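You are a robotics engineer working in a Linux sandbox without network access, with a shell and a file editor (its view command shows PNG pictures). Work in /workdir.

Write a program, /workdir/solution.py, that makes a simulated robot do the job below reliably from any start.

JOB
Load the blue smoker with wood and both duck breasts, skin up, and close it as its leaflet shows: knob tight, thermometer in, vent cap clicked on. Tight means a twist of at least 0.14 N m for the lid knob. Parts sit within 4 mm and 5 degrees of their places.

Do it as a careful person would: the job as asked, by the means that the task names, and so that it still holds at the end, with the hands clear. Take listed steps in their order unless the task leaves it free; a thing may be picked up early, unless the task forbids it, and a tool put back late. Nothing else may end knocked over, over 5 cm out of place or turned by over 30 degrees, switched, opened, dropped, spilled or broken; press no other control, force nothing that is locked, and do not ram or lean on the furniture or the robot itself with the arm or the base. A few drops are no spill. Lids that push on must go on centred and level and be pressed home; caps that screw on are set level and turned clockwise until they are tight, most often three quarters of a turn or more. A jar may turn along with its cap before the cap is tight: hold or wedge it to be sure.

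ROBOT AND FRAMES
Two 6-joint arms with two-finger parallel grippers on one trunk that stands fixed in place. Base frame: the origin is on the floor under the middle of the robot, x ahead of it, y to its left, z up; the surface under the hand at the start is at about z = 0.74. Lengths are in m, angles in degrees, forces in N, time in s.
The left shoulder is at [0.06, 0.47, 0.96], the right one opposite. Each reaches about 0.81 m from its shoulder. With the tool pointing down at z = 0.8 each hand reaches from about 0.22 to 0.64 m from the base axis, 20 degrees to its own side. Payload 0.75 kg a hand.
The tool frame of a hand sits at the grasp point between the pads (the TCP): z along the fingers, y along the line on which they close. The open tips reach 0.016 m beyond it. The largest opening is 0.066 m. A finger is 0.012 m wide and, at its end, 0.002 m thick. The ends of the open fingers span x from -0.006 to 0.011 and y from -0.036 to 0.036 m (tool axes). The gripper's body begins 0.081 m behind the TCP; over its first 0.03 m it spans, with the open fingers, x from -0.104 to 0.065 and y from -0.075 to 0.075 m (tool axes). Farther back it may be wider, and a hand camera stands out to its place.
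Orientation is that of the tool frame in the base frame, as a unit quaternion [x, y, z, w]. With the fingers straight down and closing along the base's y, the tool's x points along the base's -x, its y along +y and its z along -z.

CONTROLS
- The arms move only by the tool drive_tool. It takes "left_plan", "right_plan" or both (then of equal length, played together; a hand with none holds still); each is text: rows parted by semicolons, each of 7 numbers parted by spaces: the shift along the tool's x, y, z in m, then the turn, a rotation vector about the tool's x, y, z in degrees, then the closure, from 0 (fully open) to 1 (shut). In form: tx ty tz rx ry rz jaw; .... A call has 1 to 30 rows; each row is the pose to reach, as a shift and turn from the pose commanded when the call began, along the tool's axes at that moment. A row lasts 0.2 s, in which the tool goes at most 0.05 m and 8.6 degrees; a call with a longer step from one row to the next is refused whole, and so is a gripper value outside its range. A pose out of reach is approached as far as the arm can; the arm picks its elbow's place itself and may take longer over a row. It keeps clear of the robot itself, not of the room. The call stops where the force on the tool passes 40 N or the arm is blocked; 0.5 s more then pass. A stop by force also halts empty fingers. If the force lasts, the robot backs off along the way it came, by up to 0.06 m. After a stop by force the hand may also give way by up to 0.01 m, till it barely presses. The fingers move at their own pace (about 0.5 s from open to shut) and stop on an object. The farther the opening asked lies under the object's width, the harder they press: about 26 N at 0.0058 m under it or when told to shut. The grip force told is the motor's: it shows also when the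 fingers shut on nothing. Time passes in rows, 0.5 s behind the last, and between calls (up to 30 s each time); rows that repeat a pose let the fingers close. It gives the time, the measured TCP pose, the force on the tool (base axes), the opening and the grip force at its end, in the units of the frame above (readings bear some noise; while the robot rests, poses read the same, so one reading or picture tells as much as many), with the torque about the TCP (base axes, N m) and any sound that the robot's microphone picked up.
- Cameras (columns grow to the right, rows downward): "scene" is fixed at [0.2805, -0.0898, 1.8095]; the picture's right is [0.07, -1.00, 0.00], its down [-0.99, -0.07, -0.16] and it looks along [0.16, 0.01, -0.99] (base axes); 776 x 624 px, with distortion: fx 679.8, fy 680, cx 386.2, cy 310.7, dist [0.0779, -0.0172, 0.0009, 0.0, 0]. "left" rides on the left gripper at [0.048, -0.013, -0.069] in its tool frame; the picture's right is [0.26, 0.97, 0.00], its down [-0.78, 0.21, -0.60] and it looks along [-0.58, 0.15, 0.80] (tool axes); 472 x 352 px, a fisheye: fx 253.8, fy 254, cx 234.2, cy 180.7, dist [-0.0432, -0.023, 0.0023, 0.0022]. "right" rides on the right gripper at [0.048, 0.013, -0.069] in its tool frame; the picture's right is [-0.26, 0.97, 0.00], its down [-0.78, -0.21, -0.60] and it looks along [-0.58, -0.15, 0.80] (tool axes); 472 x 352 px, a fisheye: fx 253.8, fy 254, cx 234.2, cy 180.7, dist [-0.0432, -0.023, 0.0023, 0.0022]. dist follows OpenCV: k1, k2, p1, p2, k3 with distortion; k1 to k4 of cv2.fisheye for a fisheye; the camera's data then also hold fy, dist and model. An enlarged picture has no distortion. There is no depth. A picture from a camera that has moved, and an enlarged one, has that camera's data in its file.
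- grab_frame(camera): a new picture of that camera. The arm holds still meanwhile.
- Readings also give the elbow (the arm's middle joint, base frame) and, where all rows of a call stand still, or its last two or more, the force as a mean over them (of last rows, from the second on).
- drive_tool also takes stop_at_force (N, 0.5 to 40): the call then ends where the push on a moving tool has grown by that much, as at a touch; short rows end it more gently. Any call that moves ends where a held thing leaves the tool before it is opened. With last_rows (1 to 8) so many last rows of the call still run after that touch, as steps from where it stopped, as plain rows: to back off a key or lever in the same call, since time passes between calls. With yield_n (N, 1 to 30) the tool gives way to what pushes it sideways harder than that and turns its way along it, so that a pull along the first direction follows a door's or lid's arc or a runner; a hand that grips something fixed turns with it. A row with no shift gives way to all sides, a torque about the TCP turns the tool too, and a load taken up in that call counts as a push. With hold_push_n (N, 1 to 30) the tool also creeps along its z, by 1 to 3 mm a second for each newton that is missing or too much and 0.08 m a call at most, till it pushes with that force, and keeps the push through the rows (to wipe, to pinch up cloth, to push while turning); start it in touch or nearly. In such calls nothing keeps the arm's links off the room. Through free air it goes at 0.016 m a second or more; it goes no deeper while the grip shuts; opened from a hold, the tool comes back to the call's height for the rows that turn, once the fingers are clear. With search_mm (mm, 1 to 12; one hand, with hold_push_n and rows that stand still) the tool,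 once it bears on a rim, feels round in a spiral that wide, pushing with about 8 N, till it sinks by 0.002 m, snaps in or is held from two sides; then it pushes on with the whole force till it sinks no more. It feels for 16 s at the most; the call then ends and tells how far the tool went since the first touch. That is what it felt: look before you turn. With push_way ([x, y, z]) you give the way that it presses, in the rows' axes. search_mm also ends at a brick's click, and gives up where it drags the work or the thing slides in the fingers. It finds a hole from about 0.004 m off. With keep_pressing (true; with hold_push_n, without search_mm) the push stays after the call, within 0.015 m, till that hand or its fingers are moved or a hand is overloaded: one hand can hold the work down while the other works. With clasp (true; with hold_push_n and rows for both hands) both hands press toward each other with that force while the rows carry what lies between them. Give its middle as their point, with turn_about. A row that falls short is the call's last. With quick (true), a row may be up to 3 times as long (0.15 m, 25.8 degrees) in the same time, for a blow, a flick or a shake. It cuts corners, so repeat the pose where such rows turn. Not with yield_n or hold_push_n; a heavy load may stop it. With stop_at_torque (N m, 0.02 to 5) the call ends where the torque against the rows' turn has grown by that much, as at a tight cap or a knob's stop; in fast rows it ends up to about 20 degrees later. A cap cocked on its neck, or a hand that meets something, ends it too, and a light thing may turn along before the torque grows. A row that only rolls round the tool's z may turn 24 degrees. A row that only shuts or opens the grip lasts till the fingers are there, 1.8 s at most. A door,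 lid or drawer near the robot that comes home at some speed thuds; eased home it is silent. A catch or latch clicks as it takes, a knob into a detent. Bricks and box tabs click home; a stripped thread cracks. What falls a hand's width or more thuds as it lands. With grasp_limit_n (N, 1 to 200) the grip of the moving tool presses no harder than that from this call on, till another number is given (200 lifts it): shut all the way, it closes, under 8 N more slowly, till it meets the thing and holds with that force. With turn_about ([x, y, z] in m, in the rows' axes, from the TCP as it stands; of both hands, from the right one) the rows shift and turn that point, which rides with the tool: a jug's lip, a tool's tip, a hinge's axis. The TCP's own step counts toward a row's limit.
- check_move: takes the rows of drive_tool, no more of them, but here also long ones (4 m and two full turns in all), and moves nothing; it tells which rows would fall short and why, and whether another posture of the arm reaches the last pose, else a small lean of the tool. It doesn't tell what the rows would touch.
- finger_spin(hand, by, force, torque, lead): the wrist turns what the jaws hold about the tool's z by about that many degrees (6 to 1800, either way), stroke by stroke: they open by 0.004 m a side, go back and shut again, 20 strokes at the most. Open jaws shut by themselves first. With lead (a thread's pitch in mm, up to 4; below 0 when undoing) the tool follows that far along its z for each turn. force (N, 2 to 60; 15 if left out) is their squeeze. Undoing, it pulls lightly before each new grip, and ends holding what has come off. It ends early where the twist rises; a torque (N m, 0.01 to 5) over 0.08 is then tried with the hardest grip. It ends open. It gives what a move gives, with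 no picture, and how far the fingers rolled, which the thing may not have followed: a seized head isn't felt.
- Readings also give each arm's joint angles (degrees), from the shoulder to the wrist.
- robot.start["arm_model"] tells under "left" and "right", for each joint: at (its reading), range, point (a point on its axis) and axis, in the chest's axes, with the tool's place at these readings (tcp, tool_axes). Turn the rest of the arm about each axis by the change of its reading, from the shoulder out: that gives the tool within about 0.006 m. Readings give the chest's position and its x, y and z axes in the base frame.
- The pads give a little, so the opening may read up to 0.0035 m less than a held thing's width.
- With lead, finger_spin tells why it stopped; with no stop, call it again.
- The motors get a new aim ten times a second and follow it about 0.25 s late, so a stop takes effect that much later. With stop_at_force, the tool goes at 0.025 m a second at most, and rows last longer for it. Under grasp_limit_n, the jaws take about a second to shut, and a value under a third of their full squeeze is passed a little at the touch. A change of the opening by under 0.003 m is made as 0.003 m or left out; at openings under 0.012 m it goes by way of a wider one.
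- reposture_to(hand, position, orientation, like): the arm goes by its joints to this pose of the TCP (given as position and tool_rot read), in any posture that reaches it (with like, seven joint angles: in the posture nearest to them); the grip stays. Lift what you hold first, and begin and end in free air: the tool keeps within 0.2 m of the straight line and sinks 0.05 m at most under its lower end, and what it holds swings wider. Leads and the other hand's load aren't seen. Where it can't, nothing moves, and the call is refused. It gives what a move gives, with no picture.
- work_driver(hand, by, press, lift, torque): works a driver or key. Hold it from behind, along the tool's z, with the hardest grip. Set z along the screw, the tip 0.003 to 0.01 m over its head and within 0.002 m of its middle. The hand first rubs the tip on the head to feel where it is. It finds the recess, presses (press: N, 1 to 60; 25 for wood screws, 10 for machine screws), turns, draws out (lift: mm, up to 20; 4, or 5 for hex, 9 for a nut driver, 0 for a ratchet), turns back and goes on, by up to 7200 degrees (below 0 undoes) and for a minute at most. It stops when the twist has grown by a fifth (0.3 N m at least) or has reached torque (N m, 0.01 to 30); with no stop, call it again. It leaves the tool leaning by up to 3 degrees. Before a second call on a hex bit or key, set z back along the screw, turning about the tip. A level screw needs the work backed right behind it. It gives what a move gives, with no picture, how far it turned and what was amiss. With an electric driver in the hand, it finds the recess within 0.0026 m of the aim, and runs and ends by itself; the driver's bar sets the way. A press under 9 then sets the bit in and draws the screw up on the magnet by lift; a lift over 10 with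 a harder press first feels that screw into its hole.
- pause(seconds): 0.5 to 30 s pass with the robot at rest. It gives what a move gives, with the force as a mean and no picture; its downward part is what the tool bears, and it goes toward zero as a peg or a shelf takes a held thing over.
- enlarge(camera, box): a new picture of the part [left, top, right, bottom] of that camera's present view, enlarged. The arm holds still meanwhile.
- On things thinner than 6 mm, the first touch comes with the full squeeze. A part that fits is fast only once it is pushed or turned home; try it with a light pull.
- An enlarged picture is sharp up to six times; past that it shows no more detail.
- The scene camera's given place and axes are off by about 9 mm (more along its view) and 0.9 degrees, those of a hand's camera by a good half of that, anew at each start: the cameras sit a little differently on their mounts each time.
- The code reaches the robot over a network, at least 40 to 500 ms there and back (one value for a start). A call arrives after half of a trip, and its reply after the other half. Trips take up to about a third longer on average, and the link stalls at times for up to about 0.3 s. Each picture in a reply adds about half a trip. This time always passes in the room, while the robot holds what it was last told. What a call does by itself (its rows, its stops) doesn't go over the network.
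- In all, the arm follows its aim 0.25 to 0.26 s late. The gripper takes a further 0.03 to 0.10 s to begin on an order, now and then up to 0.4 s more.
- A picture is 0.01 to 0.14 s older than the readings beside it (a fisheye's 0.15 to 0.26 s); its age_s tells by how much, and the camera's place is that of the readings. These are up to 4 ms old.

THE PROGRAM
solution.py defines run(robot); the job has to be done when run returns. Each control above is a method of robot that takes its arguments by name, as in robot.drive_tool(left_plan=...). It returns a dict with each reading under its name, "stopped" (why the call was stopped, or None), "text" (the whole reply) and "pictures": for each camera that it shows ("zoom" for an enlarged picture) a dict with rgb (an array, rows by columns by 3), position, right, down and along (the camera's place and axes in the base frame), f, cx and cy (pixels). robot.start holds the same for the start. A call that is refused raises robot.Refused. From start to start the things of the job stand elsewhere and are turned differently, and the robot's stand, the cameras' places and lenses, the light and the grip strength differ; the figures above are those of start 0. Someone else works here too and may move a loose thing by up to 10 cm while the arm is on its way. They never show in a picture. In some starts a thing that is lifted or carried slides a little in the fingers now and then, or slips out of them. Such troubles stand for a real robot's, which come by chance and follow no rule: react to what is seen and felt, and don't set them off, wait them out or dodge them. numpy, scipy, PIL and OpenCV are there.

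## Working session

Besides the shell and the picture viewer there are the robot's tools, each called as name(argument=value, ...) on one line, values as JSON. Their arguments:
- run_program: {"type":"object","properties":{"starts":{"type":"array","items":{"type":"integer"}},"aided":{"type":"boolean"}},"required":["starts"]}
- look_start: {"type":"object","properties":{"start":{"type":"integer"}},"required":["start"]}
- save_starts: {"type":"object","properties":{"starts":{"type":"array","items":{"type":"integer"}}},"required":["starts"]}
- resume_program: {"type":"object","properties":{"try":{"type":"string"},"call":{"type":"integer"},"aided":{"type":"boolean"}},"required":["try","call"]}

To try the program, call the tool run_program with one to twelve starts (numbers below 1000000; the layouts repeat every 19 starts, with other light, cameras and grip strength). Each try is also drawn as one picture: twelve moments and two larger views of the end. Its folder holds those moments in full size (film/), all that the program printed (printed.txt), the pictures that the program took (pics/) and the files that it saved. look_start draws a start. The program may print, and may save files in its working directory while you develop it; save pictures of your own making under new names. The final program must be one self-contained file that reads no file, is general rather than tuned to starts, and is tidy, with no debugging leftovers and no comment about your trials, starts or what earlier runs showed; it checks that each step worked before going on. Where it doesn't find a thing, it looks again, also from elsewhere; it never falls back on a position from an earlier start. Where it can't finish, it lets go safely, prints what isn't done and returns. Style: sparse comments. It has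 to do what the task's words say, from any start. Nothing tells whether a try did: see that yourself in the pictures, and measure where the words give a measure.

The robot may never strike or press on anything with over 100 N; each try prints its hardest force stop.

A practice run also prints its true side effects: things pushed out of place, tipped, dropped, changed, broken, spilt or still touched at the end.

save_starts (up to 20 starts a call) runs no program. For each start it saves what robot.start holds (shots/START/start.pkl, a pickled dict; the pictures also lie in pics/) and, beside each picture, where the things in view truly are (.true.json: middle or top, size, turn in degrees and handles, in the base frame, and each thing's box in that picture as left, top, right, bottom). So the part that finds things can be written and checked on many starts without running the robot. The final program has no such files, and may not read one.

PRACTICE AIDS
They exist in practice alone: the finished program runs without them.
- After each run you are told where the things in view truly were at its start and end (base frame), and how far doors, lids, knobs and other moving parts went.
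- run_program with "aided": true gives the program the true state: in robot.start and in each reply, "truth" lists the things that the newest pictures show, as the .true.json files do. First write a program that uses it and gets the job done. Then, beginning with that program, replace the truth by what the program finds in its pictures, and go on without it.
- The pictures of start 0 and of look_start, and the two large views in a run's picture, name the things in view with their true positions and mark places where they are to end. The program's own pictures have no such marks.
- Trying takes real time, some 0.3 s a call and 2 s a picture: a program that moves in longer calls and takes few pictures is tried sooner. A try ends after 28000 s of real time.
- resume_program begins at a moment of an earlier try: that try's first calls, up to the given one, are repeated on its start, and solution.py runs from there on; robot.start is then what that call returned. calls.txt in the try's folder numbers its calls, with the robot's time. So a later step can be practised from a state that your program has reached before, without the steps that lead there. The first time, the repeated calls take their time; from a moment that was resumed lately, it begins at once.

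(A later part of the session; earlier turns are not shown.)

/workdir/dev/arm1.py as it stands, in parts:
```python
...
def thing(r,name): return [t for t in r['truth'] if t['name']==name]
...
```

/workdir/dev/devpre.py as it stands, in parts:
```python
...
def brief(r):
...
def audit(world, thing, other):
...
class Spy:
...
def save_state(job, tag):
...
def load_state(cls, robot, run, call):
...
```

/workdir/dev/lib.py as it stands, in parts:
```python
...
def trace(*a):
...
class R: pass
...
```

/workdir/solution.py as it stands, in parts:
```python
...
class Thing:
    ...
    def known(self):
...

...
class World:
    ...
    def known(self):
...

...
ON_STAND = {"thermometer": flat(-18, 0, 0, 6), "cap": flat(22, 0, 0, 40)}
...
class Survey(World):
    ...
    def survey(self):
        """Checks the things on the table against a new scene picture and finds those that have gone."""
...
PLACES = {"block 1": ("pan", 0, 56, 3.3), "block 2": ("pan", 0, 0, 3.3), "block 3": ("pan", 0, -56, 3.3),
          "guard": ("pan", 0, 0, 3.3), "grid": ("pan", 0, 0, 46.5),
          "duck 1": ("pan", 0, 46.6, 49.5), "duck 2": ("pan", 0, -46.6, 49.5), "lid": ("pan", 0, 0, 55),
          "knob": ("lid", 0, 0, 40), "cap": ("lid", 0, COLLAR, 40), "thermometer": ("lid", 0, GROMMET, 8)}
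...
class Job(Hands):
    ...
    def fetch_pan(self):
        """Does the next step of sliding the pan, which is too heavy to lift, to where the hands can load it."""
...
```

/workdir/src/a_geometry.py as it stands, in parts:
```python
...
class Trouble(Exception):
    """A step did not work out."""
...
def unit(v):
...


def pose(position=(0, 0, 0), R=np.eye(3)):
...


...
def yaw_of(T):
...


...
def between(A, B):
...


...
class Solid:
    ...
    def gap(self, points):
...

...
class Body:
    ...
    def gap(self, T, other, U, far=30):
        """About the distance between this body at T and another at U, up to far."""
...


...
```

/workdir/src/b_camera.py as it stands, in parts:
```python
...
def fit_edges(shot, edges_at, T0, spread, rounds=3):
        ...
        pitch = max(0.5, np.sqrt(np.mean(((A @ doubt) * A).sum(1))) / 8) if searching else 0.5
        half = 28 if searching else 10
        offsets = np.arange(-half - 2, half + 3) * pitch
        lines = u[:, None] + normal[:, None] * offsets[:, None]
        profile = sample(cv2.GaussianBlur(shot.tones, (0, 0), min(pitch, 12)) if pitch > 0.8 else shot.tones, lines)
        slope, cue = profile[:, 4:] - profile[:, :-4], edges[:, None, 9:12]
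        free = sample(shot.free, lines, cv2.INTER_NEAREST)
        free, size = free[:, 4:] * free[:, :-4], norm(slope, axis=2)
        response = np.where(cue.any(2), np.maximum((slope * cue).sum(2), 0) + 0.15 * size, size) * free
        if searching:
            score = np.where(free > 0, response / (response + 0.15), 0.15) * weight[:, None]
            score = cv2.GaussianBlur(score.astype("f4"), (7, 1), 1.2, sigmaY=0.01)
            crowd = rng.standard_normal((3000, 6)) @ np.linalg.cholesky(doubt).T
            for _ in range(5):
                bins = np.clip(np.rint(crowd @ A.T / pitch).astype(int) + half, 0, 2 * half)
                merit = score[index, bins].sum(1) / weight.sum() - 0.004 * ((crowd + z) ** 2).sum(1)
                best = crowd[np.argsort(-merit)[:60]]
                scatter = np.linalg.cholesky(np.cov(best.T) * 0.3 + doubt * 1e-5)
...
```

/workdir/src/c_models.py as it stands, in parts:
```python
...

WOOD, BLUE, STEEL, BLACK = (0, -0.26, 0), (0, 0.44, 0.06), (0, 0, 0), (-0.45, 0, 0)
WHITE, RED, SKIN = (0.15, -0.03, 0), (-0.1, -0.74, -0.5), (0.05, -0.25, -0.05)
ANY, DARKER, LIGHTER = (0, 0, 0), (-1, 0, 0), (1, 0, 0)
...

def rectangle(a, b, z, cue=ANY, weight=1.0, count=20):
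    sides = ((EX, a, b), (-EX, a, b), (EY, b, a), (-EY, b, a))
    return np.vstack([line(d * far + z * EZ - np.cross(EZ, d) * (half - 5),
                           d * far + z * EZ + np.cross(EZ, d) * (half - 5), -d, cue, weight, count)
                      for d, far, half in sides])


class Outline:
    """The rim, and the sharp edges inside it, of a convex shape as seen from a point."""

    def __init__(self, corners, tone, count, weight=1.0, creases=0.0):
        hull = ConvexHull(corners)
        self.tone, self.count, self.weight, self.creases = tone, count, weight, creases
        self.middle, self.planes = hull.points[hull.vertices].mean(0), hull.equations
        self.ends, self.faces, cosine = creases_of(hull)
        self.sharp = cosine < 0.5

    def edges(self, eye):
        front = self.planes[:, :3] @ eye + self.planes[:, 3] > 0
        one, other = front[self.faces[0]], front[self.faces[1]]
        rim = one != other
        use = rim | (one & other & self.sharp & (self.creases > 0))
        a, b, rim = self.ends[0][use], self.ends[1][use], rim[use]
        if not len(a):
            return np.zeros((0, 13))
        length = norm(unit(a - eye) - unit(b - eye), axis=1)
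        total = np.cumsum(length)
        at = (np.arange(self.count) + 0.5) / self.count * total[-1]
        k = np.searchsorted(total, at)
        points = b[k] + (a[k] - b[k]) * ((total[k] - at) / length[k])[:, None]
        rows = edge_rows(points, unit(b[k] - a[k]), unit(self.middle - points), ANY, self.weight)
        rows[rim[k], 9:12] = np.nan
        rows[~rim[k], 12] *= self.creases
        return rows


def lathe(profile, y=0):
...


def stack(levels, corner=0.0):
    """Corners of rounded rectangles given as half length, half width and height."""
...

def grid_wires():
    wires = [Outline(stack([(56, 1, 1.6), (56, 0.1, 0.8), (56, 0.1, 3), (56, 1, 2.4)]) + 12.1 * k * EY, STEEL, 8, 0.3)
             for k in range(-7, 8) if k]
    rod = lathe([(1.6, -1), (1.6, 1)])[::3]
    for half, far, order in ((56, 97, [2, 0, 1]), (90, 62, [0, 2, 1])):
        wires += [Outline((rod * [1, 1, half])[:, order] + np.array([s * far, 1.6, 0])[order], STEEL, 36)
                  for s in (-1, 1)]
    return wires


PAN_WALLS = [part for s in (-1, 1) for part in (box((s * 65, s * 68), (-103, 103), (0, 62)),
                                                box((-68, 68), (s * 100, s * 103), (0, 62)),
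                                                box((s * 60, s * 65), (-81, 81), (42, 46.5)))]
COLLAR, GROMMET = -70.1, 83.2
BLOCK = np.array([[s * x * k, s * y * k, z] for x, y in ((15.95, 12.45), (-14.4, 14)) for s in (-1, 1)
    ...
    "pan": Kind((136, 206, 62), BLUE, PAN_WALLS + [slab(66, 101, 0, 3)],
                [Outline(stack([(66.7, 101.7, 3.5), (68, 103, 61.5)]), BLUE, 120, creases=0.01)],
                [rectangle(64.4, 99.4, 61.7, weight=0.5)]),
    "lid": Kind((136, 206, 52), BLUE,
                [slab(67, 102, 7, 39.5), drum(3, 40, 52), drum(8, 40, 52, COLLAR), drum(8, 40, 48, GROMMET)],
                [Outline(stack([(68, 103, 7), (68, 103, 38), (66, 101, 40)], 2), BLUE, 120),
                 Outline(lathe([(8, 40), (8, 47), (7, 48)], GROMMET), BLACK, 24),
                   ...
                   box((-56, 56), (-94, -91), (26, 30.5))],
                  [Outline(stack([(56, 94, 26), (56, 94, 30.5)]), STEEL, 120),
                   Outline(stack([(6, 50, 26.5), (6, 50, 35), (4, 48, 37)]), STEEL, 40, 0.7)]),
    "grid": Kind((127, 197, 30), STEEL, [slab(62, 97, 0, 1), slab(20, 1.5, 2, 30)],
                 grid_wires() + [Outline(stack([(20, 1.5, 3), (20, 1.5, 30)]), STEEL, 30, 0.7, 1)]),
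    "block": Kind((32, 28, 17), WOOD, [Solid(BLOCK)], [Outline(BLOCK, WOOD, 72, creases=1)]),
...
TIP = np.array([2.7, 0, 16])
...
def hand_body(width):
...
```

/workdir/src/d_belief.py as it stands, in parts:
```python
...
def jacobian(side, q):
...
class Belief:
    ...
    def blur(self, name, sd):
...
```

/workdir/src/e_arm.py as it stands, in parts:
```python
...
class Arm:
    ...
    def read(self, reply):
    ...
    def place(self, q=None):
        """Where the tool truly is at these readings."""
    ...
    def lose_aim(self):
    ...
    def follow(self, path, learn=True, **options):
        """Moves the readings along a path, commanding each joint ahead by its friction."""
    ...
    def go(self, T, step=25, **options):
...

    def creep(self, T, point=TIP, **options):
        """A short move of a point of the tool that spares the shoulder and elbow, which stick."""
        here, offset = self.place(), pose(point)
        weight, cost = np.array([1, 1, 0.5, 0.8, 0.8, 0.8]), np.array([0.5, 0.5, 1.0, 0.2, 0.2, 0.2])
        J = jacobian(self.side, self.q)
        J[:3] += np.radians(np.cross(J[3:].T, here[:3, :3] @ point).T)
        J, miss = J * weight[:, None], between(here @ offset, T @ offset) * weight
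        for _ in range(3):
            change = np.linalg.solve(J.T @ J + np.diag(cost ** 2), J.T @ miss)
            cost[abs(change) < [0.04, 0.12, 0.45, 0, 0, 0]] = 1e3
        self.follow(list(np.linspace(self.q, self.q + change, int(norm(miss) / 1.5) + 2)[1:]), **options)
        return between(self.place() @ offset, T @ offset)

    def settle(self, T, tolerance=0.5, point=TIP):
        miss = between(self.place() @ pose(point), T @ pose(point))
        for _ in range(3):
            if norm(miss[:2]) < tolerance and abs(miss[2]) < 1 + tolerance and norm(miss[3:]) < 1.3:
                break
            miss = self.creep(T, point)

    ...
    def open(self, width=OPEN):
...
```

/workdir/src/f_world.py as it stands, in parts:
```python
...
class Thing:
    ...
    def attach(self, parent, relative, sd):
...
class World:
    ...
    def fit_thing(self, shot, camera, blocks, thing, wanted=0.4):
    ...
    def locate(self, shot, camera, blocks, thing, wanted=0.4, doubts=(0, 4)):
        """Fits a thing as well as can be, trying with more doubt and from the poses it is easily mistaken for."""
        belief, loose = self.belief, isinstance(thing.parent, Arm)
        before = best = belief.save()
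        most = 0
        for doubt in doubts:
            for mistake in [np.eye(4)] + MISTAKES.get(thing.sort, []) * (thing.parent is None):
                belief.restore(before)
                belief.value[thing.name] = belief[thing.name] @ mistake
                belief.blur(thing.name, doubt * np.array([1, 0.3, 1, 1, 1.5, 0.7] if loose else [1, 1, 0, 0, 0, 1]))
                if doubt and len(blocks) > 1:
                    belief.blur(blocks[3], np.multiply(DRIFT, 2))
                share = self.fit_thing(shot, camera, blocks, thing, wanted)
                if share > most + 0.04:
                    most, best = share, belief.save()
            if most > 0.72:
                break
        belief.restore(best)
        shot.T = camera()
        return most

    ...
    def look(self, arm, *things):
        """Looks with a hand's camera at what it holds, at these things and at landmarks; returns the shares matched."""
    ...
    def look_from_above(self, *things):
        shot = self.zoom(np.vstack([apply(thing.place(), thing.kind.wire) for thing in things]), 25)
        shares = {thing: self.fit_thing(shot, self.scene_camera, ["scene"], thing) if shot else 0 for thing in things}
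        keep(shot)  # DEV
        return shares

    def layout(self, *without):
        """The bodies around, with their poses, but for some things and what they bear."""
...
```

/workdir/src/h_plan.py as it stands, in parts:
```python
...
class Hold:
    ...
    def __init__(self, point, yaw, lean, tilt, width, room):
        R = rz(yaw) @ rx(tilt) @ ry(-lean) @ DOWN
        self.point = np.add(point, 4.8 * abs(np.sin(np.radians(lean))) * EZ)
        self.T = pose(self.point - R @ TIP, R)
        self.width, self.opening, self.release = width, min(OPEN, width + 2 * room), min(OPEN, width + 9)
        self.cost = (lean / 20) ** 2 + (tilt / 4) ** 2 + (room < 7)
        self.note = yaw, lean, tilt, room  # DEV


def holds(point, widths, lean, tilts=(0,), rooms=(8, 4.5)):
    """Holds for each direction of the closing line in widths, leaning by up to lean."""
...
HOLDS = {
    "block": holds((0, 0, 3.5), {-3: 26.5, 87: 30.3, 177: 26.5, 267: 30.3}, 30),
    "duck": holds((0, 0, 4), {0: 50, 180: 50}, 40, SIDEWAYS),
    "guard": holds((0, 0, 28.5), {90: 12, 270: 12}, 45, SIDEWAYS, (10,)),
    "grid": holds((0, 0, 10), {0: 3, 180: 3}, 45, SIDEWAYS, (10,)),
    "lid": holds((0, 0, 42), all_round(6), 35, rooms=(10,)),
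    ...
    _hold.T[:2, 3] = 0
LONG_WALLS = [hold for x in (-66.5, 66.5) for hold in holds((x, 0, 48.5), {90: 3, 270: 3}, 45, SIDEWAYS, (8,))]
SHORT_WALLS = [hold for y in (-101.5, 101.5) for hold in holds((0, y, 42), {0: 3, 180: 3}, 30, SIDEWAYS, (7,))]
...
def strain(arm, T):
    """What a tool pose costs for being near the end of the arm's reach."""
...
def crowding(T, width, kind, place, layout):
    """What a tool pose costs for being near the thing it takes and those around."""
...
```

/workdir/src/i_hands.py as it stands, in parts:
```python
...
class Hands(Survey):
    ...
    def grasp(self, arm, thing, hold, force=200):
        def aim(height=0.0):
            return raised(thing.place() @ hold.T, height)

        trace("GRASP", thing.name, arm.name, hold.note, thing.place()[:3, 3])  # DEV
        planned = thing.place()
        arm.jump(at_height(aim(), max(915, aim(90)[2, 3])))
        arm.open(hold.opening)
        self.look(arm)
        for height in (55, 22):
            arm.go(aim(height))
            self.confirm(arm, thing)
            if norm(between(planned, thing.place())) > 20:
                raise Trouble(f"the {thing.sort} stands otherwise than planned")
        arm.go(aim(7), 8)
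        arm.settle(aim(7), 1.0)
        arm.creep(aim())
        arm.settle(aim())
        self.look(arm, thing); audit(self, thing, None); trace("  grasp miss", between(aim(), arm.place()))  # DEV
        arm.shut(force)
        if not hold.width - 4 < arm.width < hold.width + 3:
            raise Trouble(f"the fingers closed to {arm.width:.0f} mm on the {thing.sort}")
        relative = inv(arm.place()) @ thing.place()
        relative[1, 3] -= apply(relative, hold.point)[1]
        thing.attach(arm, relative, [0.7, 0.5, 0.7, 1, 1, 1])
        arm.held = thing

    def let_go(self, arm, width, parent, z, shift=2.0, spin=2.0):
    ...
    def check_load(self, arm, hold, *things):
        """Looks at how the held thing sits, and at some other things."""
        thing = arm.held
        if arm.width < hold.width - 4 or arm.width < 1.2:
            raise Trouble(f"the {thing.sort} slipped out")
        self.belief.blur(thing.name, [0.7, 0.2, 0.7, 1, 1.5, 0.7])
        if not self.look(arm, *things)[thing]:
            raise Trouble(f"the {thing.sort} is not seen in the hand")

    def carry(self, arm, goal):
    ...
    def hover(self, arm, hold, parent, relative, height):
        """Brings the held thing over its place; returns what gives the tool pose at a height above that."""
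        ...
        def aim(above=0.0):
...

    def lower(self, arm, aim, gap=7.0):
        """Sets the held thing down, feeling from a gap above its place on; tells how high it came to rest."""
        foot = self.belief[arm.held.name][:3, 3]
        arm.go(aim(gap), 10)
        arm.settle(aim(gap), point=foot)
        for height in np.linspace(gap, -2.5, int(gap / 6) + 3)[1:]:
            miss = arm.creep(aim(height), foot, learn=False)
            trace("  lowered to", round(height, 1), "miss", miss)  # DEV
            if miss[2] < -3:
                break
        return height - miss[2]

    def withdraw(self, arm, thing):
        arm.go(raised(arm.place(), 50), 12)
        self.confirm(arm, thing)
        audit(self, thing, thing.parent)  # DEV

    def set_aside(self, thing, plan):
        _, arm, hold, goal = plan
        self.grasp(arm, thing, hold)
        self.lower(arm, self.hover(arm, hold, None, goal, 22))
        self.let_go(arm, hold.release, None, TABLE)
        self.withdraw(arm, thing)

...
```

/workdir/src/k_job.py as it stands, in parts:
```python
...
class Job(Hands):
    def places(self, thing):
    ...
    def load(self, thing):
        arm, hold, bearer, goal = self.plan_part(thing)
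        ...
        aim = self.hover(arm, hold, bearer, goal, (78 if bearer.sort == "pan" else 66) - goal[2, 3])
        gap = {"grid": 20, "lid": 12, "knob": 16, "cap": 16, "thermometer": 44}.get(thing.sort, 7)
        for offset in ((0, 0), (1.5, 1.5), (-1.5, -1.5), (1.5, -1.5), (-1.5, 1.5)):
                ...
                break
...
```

View /workdir/dev/v.png

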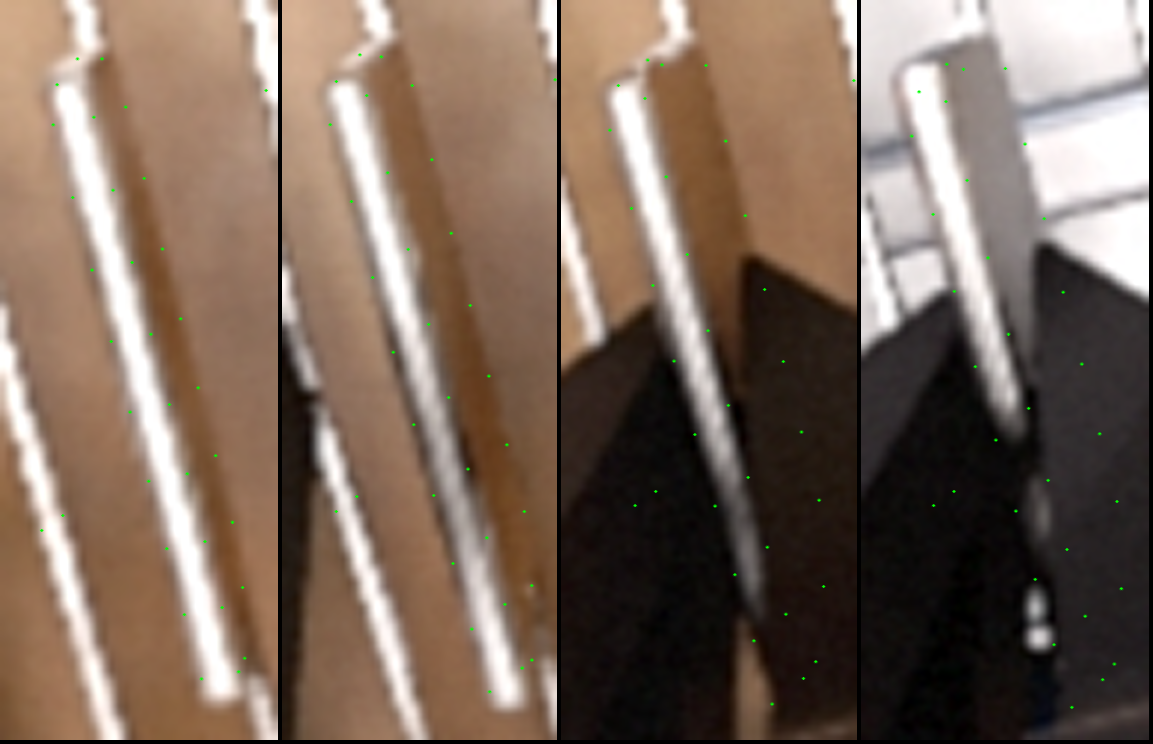

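```bash
cd /workdir && python3 - <<'E'
p='/workdir/src/b_camera.py'; s=open(p).read()
s=s.replace('''        response = np.where(cue.any(2), np.maximum((slope * cue).sum(2), 0) + 0.15 * size, size) * free
''','''        response = size * np.where(cue.any(2), 0.1 + np.maximum((unit(slope) * cue).sum(2), 0) ** 2, 1) * free
''')
open(p,'w').write(s)
p='/workdir/src/c_models.py'; s=open(p).read()
a=s.index('def grid_wires'); b=s.index('PAN_WALLS =')
s=s[:a]+'''def grid_wires():
    thin, thick = (lathe([(r, -1), (r, 1)])[::3] for r in (0.95, 1.5))
    wires = [Outline((thin * [1, 1, 56])[:, [2, 0, 1]] + [0, 12.07 * k, 2.6], WIRE, 8, 0.3) for k in range(-7, 8) if k]
    for half, far, order in ((54, 97, [2, 0, 1]), (88, 61.9, [0, 2, 1])):
        wires += [Outline((thick * [1, 1, half])[:, order] + np.array([s * far, 1.6, 0])[order], WIRE, 36)
                  for s in (-1, 1)]
    return wires


'''+s[b:]
s=s.replace('WHITE, RED, SKIN = (0.15, -0.03, 0), (-0.1, -0.74, -0.5), (0.05, -0.25, -0.05)','WHITE, RED, SKIN, WIRE = (0.15, -0.03, 0), (-0.1, -0.74, -0.5), (0.05, -0.25, -0.05), (0.3, 0, 0)')
s=s.replace('WOOD, BLUE, STEEL, BLACK = (0, -0.26, 0), (0, 0.44, 0.06)','WOOD, BLUE, STEEL, BLACK = (0, -0.26, 0), (-0.15, 0.44, 0.06)')
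s=s.replace('''                [Outline(stack([(66.7, 101.7, 3.5), (68, 103, 61.5)]), BLUE, 120, creases=0.01)],
                [rectangle(64.4, 99.4, 61.7, weight=0.5)]),''','''                [Outline(stack([(66.9, 101.9, 2.6), (68, 103, 6.6), (68, 103, 61.2)], 5), BLUE, 160)]),''')
s=s.replace('stack([(68, 103, 7), (68, 103, 38), (66, 101, 40)], 2), BLUE, 120)','stack([(68, 103, 7.2), (68, 103, 37.5), (66, 101, 40)], 5.5), BLUE, 140)')
s=s.replace('COLLAR, GROMMET = -70.1, 83.2','COLLAR, GROMMET = -70.1, 83.3')
s=s.replace('stack([(56, 94, 26), (56, 94, 30.5)]), STEEL, 120)','stack([(56, 94, 26.8), (56, 94, 30)]), STEEL, 120)')
s=s.replace('stack([(20, 1.5, 3), (20, 1.5, 30)]), STEEL, 30, 0.7, 1)','stack([(19.8, 1.3, 3), (19.8, 1.3, 29.3)]), WOOD, 30, 0.7, 1)')
a=s.index('def rectangle'); b=s.index('class Outline')
s=s[:a]+s[b:]
open(p,'w').write(s)

p='/workdir/src/f_world.py'; s=open(p).read()
s=s.replace('''                if share > most + 0.04:''','''                if share > most + (0.08 if doubt and most else 0.02):''')
s=s.replace('''shares = {thing: self.fit_thing(shot, self.scene_camera, ["scene"], thing) if shot else 0 for thing in things}''','''shares = {thing: self.fit_thing(shot, self.scene_camera, ["scene"], thing, 0.5) if shot else 0 for thing in things}''')
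open(p,'w').write(s)

p='/workdir/src/e_arm.py'; s=open(p).read()
a=s.index('    def creep('); b=s.index('    def settle(')
s=s[:a]+'''    def joints_to_shift(self, point, miss, spared=()):
        """The change of the joints that shifts a point of the tool, sparing the shoulder and elbow, which stick."""
        weight, cost = np.array([1, 1, 0.5, 0.8, 0.8, 0.8]), np.array([0.5, 0.5, 1.0, 0.2, 0.2, 0.2])
        J, cost[list(spared)] = jacobian(self.side, self.q), 1e3
        J[:3] += np.radians(np.cross(J[3:].T, self.place()[:3, :3] @ point).T)
        J = J * weight[:, None]
        for _ in range(3):
            change = np.linalg.solve(J.T @ J + np.diag(cost ** 2), J.T @ (miss * weight))
            cost[abs(change) < [0.04, 0.12, 0.45, 0, 0, 0]] = 1e3
        return change

    def creep(self, T, point=TIP, stir=0.0, **options):
        """A short move of a point of the tool, which may circle on its way; returns how far it stays off."""
        miss = between(self.place() @ pose(point), T @ pose(point))
        count = 28 if stir else int(norm(miss[:3]) / 3) + 1
        t = np.linspace(0, 1, count + 1)[1:, None]
        path = self.q + t * self.joints_to_shift(point, miss)
        if stir:
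            circle = [self.joints_to_shift(point, stir * axis, (1, 2)) for axis in np.eye(6)[:2]]
            path += np.minimum(1, 8 * np.minimum(t, 1 - t)) * np.c_[np.cos(20 * t), np.sin(20 * t)] @ circle
        self.follow(list(path), **options)
        return between(self.place() @ pose(point), T @ pose(point))

    def press(self, force, **options):
        """Pushes straight down for a while."""
        rows = "; ".join([f"0 0 0 0 0 0 {self.jaw}"] * 12)
        self.read(self.robot.drive_tool(**{self.name + "_plan": rows}, hold_push_n=force,
                                        push_way=list(-self.place()[2, :3]), **options))
        trace("press", self.name, force, options, "at", self.place()[:3, 3], "F", np.array(self.reply[self.name + "_contact_force"]), brief(self.reply))  # DEV
        self.lose_aim()

'''+s[b:]
open(p,'w').write(s)

p='/workdir/src/i_hands.py'; s=open(p).read()
s=s.replace('''        if not hold.width - 4 < arm.width < hold.width + 3:''','''        if not hold.width - 4 < arm.width < hold.width + (7 if thing.sort == "pan" else 3):''')
s=s.replace('thing.attach(arm, relative, [0.7, 0.5, 0.7, 1, 1, 1])','thing.attach(arm, relative, [1.2, 0.6, 1.2, 1.5, 2, 1.5])')
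s=s.replace('''        self.belief.blur(thing.name, [0.7, 0.2, 0.7, 1, 1.5, 0.7])
        if not self.look(arm, *things)[thing]:
            raise Trouble(f"the {thing.sort} is not seen in the hand")
''','''        self.belief.blur(thing.name, [0.25, 0.1, 0.25, 0.3, 0.5, 0.2])
        if not self.look(arm, *things)[thing]:
            raise Trouble(f"the {thing.sort} is not seen in the hand")
        if things and thing.kind.size.max() > 100:
            audit(self, thing, things[0])  # DEV
            self.look_from_above(thing)
''')
a=s.index('    def lower('); b=s.index('    def withdraw(')
s=s[:a]+'''    def line_up(self, arm, hold, aim, parent, height):
        """Brings the held thing closely over its place."""
        foot = self.belief[arm.held.name][:3, 3]
        arm.go(aim(height), 10)
        for _ in range(3):
            arm.settle(aim(height), point=foot)
            self.check_load(arm, hold, parent)
            audit(self, arm.held, parent)  # DEV
            if norm(between(arm.place() @ pose(foot), aim(height) @ pose(foot))[[0, 1, 5]]) < 0.9:
                break

    def lower(self, arm, aim, height, stir=0.0):
        """Sets the held thing down from a height above its place, feeling for it; tells how high it came to rest."""
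        foot = self.belief[arm.held.name][:3, 3]
        if stir:
            arm.creep(aim(height - 3), foot, learn=False)
            height -= 11
            miss = arm.creep(aim(height), foot, stir, learn=False)
            trace("  stirred to", round(height, 1), "miss", miss)  # DEV
            if miss[2] < -4:
                return height - miss[2]
        for height in np.linspace(height, -2.5, int(height / 6) + 3)[1:]:
            miss = arm.creep(aim(height), foot, learn=False)
            trace("  lowered to", round(height, 1), "miss", miss)  # DEV
            if miss[2] < -3:
                break
        return height - miss[2]

'''+s[b:]
s=s.replace('''        self.lower(arm, self.hover(arm, hold, None, goal, 22))
''','''        aim = self.hover(arm, hold, None, goal, 22)
        arm.go(aim(7), 10)
        self.lower(arm, aim, 7)
''')
open(p,'w').write(s)

p='/workdir/src/h_plan.py'; s=open(p).read()
s=s.replace('holds((x, 0, 48.5)','holds((x, 0, 49.5)')
open(p,'w').write(s)

p='/workdir/src/k_job.py'; s=open(p).read()
a=s.index('        gap = {"grid"')
s=s[:a]+'''        gap = {"grid": 19.5, "lid": 11, "knob": 16, "cap": 16, "thermometer": 44}.get(thing.sort, 7)
        for stir in (2, 3.5, 4.5):
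            self.line_up(arm, hold, aim, bearer, gap)
            if bearer.sort == "lid":
                return arm, hold, aim
            rest = self.lower(arm, aim, gap, stir * (thing.sort in ("grid", "lid")))
            self.check_load(arm, hold, bearer); audit(self, thing, bearer); trace("REST", rest)  # DEV
            if rest < 3:
                break
        self.let_go(arm, hold.release, bearer, goal[2, 3])
        thing.done = True
        self.withdraw(arm, thing)
'''
open(p,'w').write(s)
E
cd dev && cat > t10.py <<'E'
from lib import *
r=R(); r.start=pickle.load(open('/workdir/shots/3/start.pkl','rb')); j=load_state(Job,r,'020',408)
t=j.things['duck 1']; b,g=j.places(t); G=b.place()@g[0]; print(t.place()[:3,3],yaw_of(t.place()),G[:3,3],yaw_of(G))
for arm in j.arms[:1]:
  for h in HOLDS['duck']:
    a,c=strain(arm,t.place()@h.T),strain(arm,G@h.T)
    if a+c+h.cost<5 and h.note[2]==0: print(h.note,round(a,1),round(c,1),crowding(t.place()@h.T,h.opening,t.kind,t.place(),j.layout(t)),[(k.size[0] if hasattr(k,'size') else 0,round(hand_body(round(h.release)).gap(G@h.T,k,U,8),1)) for k,U in j.layout(t) if hand_body(round(h.release)).gap(G@h.T,k,U,8)<8])
E
python3 t10.py | head
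```

```text
[390.6 272.5 748. ] -84.16053395757784 [366.7 -32.  790. ] -89.96674171360304
(0, 5, 0, 8) 0.0 2.3 1.790822377525855 [(np.float64(127.0), np.float64(-0.0))]
(0, 5, 0, 4.5) 0.0 2.3 1.790822377525855 [(np.float64(127.0), np.float64(-0.0))]
(0, 10, 0, 8) 0.0 0.6 1.9782403869192335 [(np.float64(127.0), np.float64(-0.1))]
(0, 10, 0, 4.5) 0.0 0.6 1.9782403869192335 [(np.float64(127.0), np.float64(-0.1))]
(0, 15, 0, 8) 0.0 0.0 1.9673769784737847 [(np.float64(127.0), np.float64(-0.2))]
(0, 15, 0, 4.5) 0.0 0.0 1.9673769784737847 [(np.float64(127.0), np.float64(-0.2))]
(0, 20, 0, 8) 0.0 0.0 1.69135018996911 [(np.float64(127.0), np.float64(-0.9))]
(0, 20, 0, 4.5) 0.0 0.0 1.69135018996911 [(np.float64(127.0), np.float64(-0.9))]
(0, 25, 0, 8) 0.0 0.0 1.646325568586321 [(np.float64(127.0), np.float64(-1.0))]
```

```bash
cd /workdir && sed -i 's/self.width, self.opening, self.release = width, min(OPEN, width + 2 \* room), min(OPEN, width + 9)/self.width, self.opening, self.release = width, min(OPEN, width + 2 * room), min(OPEN, width + 7)/' src/h_plan.py && cat > dev/main_a.py <<'E'

def run(robot):
    robot=Spy(robot)
    if RESUME: j=_JOB[0]=load_state(Job,robot,*RESUME)
    else:
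        j=_JOB[0]=Job(robot)
        for n,T in ON_STAND.items(): j.things[n].attach(j.things['stand'],T,[1,1,.3,.5,.5,2])
    bad=0
    while bad<3:
        try:
            j.survey()
            if not any(t.done for t in j.known()) and j.fetch_pan(): continue
            n=[n for n in PLACES if not j.things[n].done][0]; save_state(j,'before '+n)
            if j.load(j.things[n]): save_state(j,'end'); break
        except Trouble as e:
            print('!!!',str(e)[:150]); trace('!!!',e); bad+=1
            if any(a.held for a in j.arms): break
            for a in j.arms:
                if a.jaw==1: a.open(a.width+10)
E
cat > dev/build.sh <<'E'
#!/bin/bash
# build.sh [dev main [RUN CALL]]  -> solution.py ; without argument the final file
cd /workdir
if [ -n "$1" ]; then cat src/[a-y]_*.py dev/devpre.py dev/$1 > solution.py; if [ -n "$2" ]; then echo "RESUME=('$2',$3)" >> solution.py; else echo "RESUME=None" >> solution.py; fi; else cat src/[a-z]_*.py | grep -v '# DEV$' > solution.py; fi
python3 -c "import ast;ast.parse(open('/workdir/solution.py').read())" && wc -l solution.py
E
dev/build.sh main_a.py 020 331
```

```text
1645 solution.py
```

resume_program(try="020_start3", call=331, aided=true)

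```text
start 3: the program ran to its end; ended at 807 s after 227 calls; force stops 0; side effects: sm knob is still touched; picture: runs/021_start3/film.png
truly, at the start (base frame, m): smoker pan middle [0.587, 0.066, 0.771], turned -88.0 degrees; cherry wood block middle [0.383, -0.21, 0.748], turned -95.0 degrees; cherry wood block middle [0.33, -0.076, 0.748], turned -69.0 degrees; cherry wood block middle [0.439, -0.209, 0.748], turned 155.0 degrees; drip guard middle [0.583, -0.099, 0.758], turned -91.0 degrees; wire smoker grid middle [0.599, -0.25, 0.755], turned -88.0 degrees; cured duck breast middle [0.394, 0.267, 0.761], turned -85.0 degrees; cured duck breast middle [0.412, 0.125, 0.761], turned -81.0 degrees; smoker lid middle [0.591, 0.262, 0.766], turned -96.0 degrees; lid thermometer middle [0.441, -0.072, 0.772], turned -107.0 degrees; lid knob middle [0.294, -0.327, 0.754], turned 175.0 degrees; vent cap middle [0.429, -0.11, 0.788], turned 73.0 degrees; thermometer stand middle [0.436, -0.089, 0.76], turned -107.0 degrees; smoked duck chunk middle [0.449, -0.374, 0.762], turned 99.0 degrees; smoked duck chunk middle [0.523, -0.374, 0.762], turned 90.0 degrees; narrow meat board middle [0.403, 0.196, 0.744], turned -83.0 degrees
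truly, at the end (base frame, m): smoker pan middle [0.324, -0.033, 0.771], turned -91.0 degrees; wire smoker grid middle [0.325, -0.033, 0.801], turned -91.0 degrees; smoker lid middle [0.325, -0.034, 0.821], turned -91.0 degrees; lid thermometer middle [0.303, -0.167, 0.772], turned -91.0 degrees; lid knob middle [0.323, -0.033, 0.867], turned 132.0 degrees; vent cap middle [0.303, -0.207, 0.788], turned 89.0 degrees; thermometer stand middle [0.303, -0.185, 0.76], turned -91.0 degrees; narrow meat board middle [0.403, 0.196, 0.744], turned -83.0 degrees; smoked duck chunk middle [0.449, -0.374, 0.762], turned 99.0 degrees; smoked duck chunk middle [0.523, -0.374, 0.762], turned 90.0 degrees; smoked duck chunk middle [0.486, -0.426, 0.762], turned -81.0 degrees
```

```bash
cd /workdir/runs/021_start3 && grep -E "GRASP|AUDIT|REST|!!!|grasp miss|STATE|stirred|grasp_limit|fit (grid|lid|duck . |knob)" trace.txt | sed -E 's/ sd \[.*//; s/dev \[[^]]*\]//' | grep -vE "fit .* (ok 0.[89]|ok 1)" | cut -c1-150 | head -120
```

```text
332   fit lid BAD 0.87 186 [-0.4  0.1  1.3  0.  -0.   0. ]
332   fit grid BAD 0.92 269 [ 0.2 -0.1  0.4 -0.  -0.   0. ]
332   fit duck 1 BAD 0.93 79 [-0.4 -0.4  2.7  0.  -0.   0. ]
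332   fit duck 2 BAD 0.94 80 [-0.4  0.5  3.1 -0.   0.  -0. ]
332   fit knob BAD 0.99 60 [ 0.2 -0.2 -0.2  0.   0.1 -0.1]
332 STATE before grid
332 GRASP grid right (0, -15, 3, 10) [ 603.4 -247.1  740.1]
334 play right 3  F [-22.2  -6.6  -2.4] w 21.2 {'grasp_limit_n': 200} 
335   fit knob ok 0.72 28 [-0.4 -0.6 -0.6  0.1 -0.   0.1]
337   fit grid ok 0.69 167 [-0.3  0.9 -0.2  0.   0.1  0.1]
337   fit grid ok 0.69 166 [-0.2  0.9 -0.   0.   0.   0.1]
339   fit grid ok 0.67 148 [-0.7 -0.2 -0.3  0.  -0.   0.1]
339   fit grid ok 0.69 143 [-0.6 -0.1 -0.5 -0.   0.   0.1]
345   fit grid ok 0.58 115 [-0.1  0.2 -0.   0.   0.   0. ]
345   fit grid ok 0.65 125 [ 0.   0.2  0.1  0.  -0.  -0. ]
345   AUDIT grid vs world err [4.2 3.7 0.2] yaw 0.8 tilt est 0.1 true 0 
345   grasp miss [ 0.5  0.4 -0.3  0.   0.4 -0.1]
346 play right 5  F [18.3  4.9 -6.5] w 2.2 {'grasp_limit_n': 200} 
348   fit knob BAD 0.51 11 [-0.1  0.1  0.2 -0.  -0.   0. ]
352   fit grid ok 0.75 121 [ 0.2  0.3  0.6 -0.   0.1  0. ]
352   AUDIT grid vs pan err [ 3.6 -0.7  1.6] yaw -0.5 tilt est 0.8 true 0 true rel [-6.  -2.1 81. ] yaw 1.0
353   fit grid ok 0.77 110 [-0.9  2.1 -2.2 -0.2  0.1 -0.1]
353   AUDIT grid vs pan err [2.7 1.5 0.6] yaw -0.6 tilt est 0.6 true 0 true rel [-6.  -2.1 81. ] yaw 1.0
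355   fit grid ok 0.69 115 [ 0.1 -0.   0.4 -0.  -0.  -0. ]
355   fit grid ok 0.67 109 [ 0.2 -0.1  0.7 -0.1 -0.   0. ]
355   AUDIT grid vs pan err [3.  1.5 0.3] yaw 0.0 tilt est 0.0 true 0 true rel [ 1.1 -3.  78. ] yaw 0.0
356   fit grid ok 0.74 101 [ 0.6 -0.7 -1.9 -0.1  0.1 -0.1]
356   AUDIT grid vs pan err [ 3.3  1.2 -0.2] yaw -0.0 tilt est 0.2 true 0 true rel [ 1.1 -3.  78. ] yaw 0.0
361   fit grid ok 0.51 96 [-0.   0.1  0.1  0.   0.1 -0. ]
361   fit grid ok 0.39 59 [-0.3  1.8 -8.4  0.   5.3  0.3]
361   AUDIT grid vs pan err [ 1.7  0.3 -0.3] yaw 0.1 tilt est 0.4 true 0 true rel [ 2.1 -3.  64. ] yaw 0.0
362   fit grid ok 0.65 89 [ 0.5 -0.4 -1.2 -0.   0.1 -0. ]
362   AUDIT grid vs pan err [ 2.   0.3 -0.4] yaw 0.0 tilt est 0.5 true 0 true rel [ 2.1 -3.  64. ] yaw 0.0
366   fit grid ok 0.51 92 [ 0.  -0.2  0.1  0.  -0.1  0. ]
366   fit grid ok 0.62 105 [ 0.1 -0.6 -0.3  0.8 -0.3  0.5]
366   AUDIT grid vs pan err [ 1.8 -0.8 -0.9] yaw 0.1 tilt est 1.5 true 1 true rel [ 0. -2. 68.] yaw 0.0
367   fit grid ok 0.59 82 [-0.1  1.3 -1.9 -0.4 -0.2 -0.2]
367   AUDIT grid vs pan err [ 1.7  0.3 -2.9] yaw -0.0 tilt est 1.2 true 1 true rel [ 0. -2. 68.] yaw 0.0
369   stirred to 8.5 miss [ 0.8 -0.2 -2.2 -0.8  0.3  0.1]
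371   fit grid BAD 0.25 40 [-0.   0.2 -0.1 -0.2  0.   0.1]
371   fit grid ok 0.53 98 [-0.7  0.6  0.8 -0.8  2.9  0.5]
371   AUDIT grid vs pan err [ 2.3  1.  -0.6] yaw 0.1 tilt est 2.7 true 3 true rel [ 0. -2. 57.] yaw 0.0
372   fit grid ok 0.77 94 [-0.5  0.3  1.   0.  -0.2  0.1]
372   AUDIT grid vs pan err [ 1.8  1.  -0.3] yaw 0.2 tilt est 2.5 true 3 true rel [ 0. -2. 57.] yaw 0.0
372 REST 8.098030671175328
376   fit grid ok 0.39 58 [ 0.2 -0.3  0.1 -0.2 -0.2 -0.1]
376   fit grid ok 0.5 71 [-0.5  1.4 -9.1 -0.3  2.4 -0.2]
376   AUDIT grid vs pan err [ 3.5  1.9 -8.3] yaw 0.7 tilt est 2.5 true 2 true rel [ 1. -2. 66.] yaw -1.0
377   fit grid ok 0.5 69 [-1.2 -1.1  1.9  0.2  0.  -0.1]
377   AUDIT grid vs pan err [ 2.2  0.8 -6.6] yaw 0.6 tilt est 2.5 true 2 true rel [ 1. -2. 66.] yaw -1.0
379   stirred to 8.5 miss [-0.5 -0.8 -0.2  0.7 -0.2 -0.4]
383   fit grid ok 0.47 71 [-0.1  0.3 -0.1  0.1  0.1 -0. ]
383   fit grid ok 0.44 66 [-0.3  0.5 -0.1  0.1  0.1 -0.2]
383   AUDIT grid vs pan err [-1.3 -0.1 -6. ] yaw 0.0 tilt est 0.7 true 4 true rel [ 0. -1. 52.] yaw 0.0
384   fit grid BAD 0.33 43 [ 2.3  1.4  0.6 -0.  -0.2 -0.1]
384   AUDIT grid vs pan err [-1.3 -0.1 -6. ] yaw 0.0 tilt est 0.7 true 4 true rel [ 0. -1. 52.] yaw 0.0
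384 REST -1.6283645019897222
386 play right 3  F [-3.3 -2.8 -2.2] w 10.1 {'grasp_limit_n': 200} 
388   fit grid ok 0.41 77 [ 1.4 -0.6 -0.   0.   0.2 -0.2]
388   fit grid ok 0.5 100 [ 1.9 -1.3  3.1 -0.1 -0.1 -0.3]
388   AUDIT grid vs pan err [-1.9 -1.2  0.6] yaw -0.3 tilt est 0.1 true 0 true rel [-0.  1. 46.] yaw 0.0
391   fit lid BAD 0.88 186 [-0.3  0.1  1.3  0.  -0.   0. ]
391   fit duck 1 BAD 0.92 78 [-0.4 -0.3  2.6  0.  -0.   0.1]
391   fit duck 2 BAD 0.94 80 [-0.4  0.5  3.1 -0.   0.   0. ]
391   fit knob BAD 0.99 60 [ 0.2 -0.4 -0.7  0.   0.1  0.1]
391 STATE before duck 1
391 GRASP duck 1 left (180, -15, 0, 8) [390.4 272.5 748. ]
393 play left 3  F [-8.8  4.   0.6] w 65.9 {'grasp_limit_n': 200} 
394   fit lid ok 0.78 77 [-0.5  0.5 -0.5 -0.   0.   0.1]
396   fit duck 1 ok 0.69 65 [ 0.5 -0.3 -0.4 -0.   0.   0.1]
396   fit duck 1 ok 0.69 67 [ 0.5 -0.4 -0.5 -0.   0.   0.2]
398   fit duck 1 ok 0.59 56 [ 0.1 -0.2  0.7 -0.1  0.  -0.2]
398   fit duck 1 ok 0.57 54 [ 0.2 -1.1  0.7 -0.1 -0.  -0.2]
404   fit duck 1 ok 0.67 55 [ 0.1 -0.6  0.8 -0.1 -0.1 -0.1]
404   fit duck 1 ok 0.71 57 [ 0.2 -1.   0.8  0.  -0.1 -0.2]
404   AUDIT duck 1 vs world err [-2.9  4.9  0. ] yaw 0.8 tilt est 0.0 true 0 
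404   grasp miss [ 0.4 -0.8 -0.7 -0.6 -0.2  0.3]
405 play left 5  F [ 2.5 -1.9  4. ] w 48.2 {'grasp_limit_n': 5} 
407   fit duck 1 ok 0.66 44 [-0.5 -0.1 -0.6 -0.5 -0.2  0.2]
407   fit duck 1 ok 0.64 44 [-0.6  0.4 -0.6 -1.3 -0.5  0.3]
410   fit duck 1 BAD 0.32 20 [-0.1 -0.1 -0.2 -0.  -0.   0.1]
410   fit duck 1 ok 0.49 28 [ 2.  -0.9  5.7 -7.9  0.8  3.2]
410   fit grid BAD 0.49 57 [0.  2.9 0.8 0.  0.5 0. ]
410   AUDIT duck 1 vs pan err [0.6 1.8 5.2] yaw 2.6 tilt est 7.4 true 1 true rel [ 0.1 50.  78. ] yaw 1.0
411   AUDIT duck 1 vs pan err [0.6 1.8 5.2] yaw 2.6 tilt est 7.4 true 1 true rel [ 0.1 50.  78. ] yaw 1.0
413   fit duck 1 ok 0.45 26 [ 0.3 -0.   0.1  0.2 -0.2 -0. ]
413   fit duck 1 ok 0.5 26 [ 1.8 -1.8  5.3 -6.3  2.4  1.6]
413   fit grid BAD 0.41 42 [ 1.7  0.9  0.   0.  -0.1  0.1]
413   AUDIT duck 1 vs pan err [-0.5  1.9  6.3] yaw 3.1 tilt est 0.3 true 7 true rel [ 2.2 46.  73. ] yaw -3.0
414   AUDIT duck 1 vs pan err [-0.5  1.9  6.3] yaw 3.1 tilt est 0.3 true 7 true rel [ 2.2 46.  73. ] yaw -3.0
419   fit duck 1 BAD 0.08 4 [-0.2 -0.3  0.   0.  -0.1 -0. ]
419   fit duck 1 ok 0.56 30 [-1.5  1.1 -5.   0.7 -1.  -3.2]
419   fit grid BAD 0.44 58 [ 0.7  1.2  2.  -0.   0.4 -0.1]
419   AUDIT duck 1 vs pan err [-1.2  1.1  0.7] yaw 0.1 tilt est 1.4 true 0 true rel [-0.8 47.  50. ] yaw -3.0
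420   AUDIT duck 1 vs pan err [-1.2  1.1  0.7] yaw 0.1 tilt est 1.4 true 0 true rel [-0.8 47.  50. ] yaw -3.0
424   fit duck 1 ok 0.53 30 [-0.4 -0.7 -0.3  1.   0.5 -0.6]
424   fit duck 1 ok 0.51 28 [-0.4 -0.6 -0.1  0.6  0.9 -0.8]
424   fit grid BAD 0.45 57 [-0.2  0.6 -0.2  0.  -0.1  0.1]
424   AUDIT duck 1 vs pan err [-1.  0.  1.] yaw -0.5 tilt est 1.1 true 1 true rel [-0.8 48.  53. ] yaw 0.0
425   AUDIT duck 1 vs pan err [-1.  0.  1.] yaw -0.5 tilt est 1.1 true 1 true rel [-0.8 48.  53. ] yaw 0.0
429   fit duck 1 ok 0.55 32 [-0.3  0.1  0.2  0.6  0.3 -0. ]
429   fit duck 1 ok 0.53 30 [-0.5 -0.3 -0.1  1.8  1.  -0.1]
429   fit grid BAD 0.48 56 [-0.7  0.3  0.1 -0.  -0.1  0. ]
429   AUDIT duck 1 vs pan err [-1.2  0.1  0.9] yaw -0.3 tilt est 1.4 true 1 true rel [ 0.1 49.  50. ] yaw 0.0
430   AUDIT duck 1 vs pan err [-1.2  0.1  0.9] yaw -0.3 tilt est 1.4 true 1 true rel [ 0.1 49.  50. ] yaw 0.0
430 REST 1.528007364176915
432 play left 3  F [-5.9  7.3 -2.4] w 57.2 {'grasp_limit_n': 200} 
434   fit grid BAD 0.45 75 [-1.1  0.6  0.6  0.   0.2  0.1]
434   fit duck 1 BAD 0.39 37 [-0.3 -0.3  1.   0.   0.   0.7]
434   fit duck 1 ok 0.54 48 [-0.1  0.3  3.   0.1 -0.1  0.6]
434   AUDIT duck 1 vs pan err [-1.4  0.8 -0.6] yaw 0.3 tilt est 0.1 true 0 true rel [ 0.1 49.  50. ] yaw 0.0
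437   fit lid BAD 0.87 186 [-0.3  0.1  1.2  0.  -0.   0. ]
437   fit duck 2 BAD 0.94 80 [-0.4  0.5  2.9 -0.   0.   0. ]
437   fit knob BAD 0.99 60 [ 0.2 -0.4 -0.7  0.   0.1  0.1]
437 STATE before duck 2
437 GRASP duck 2 left (0, 5, 0, 8) [410.9 127.9 748. ]
439 play left 3  F [-4.9  3.4  1. ] w 65.9 {'grasp_limit_n': 200} 
442   fit knob BAD 0.47 14 [-0.6 -0.2 -0.1  0.  -0.  -0. ]
442   fit duck 2 ok 0.71 57 [ 0.5  0.6 -0.2  0.   0.  -0.2]
442   fit duck 2 ok 0.7 55 [ 0.5  0.6 -0.3  0.  -0.  -0.2]
```

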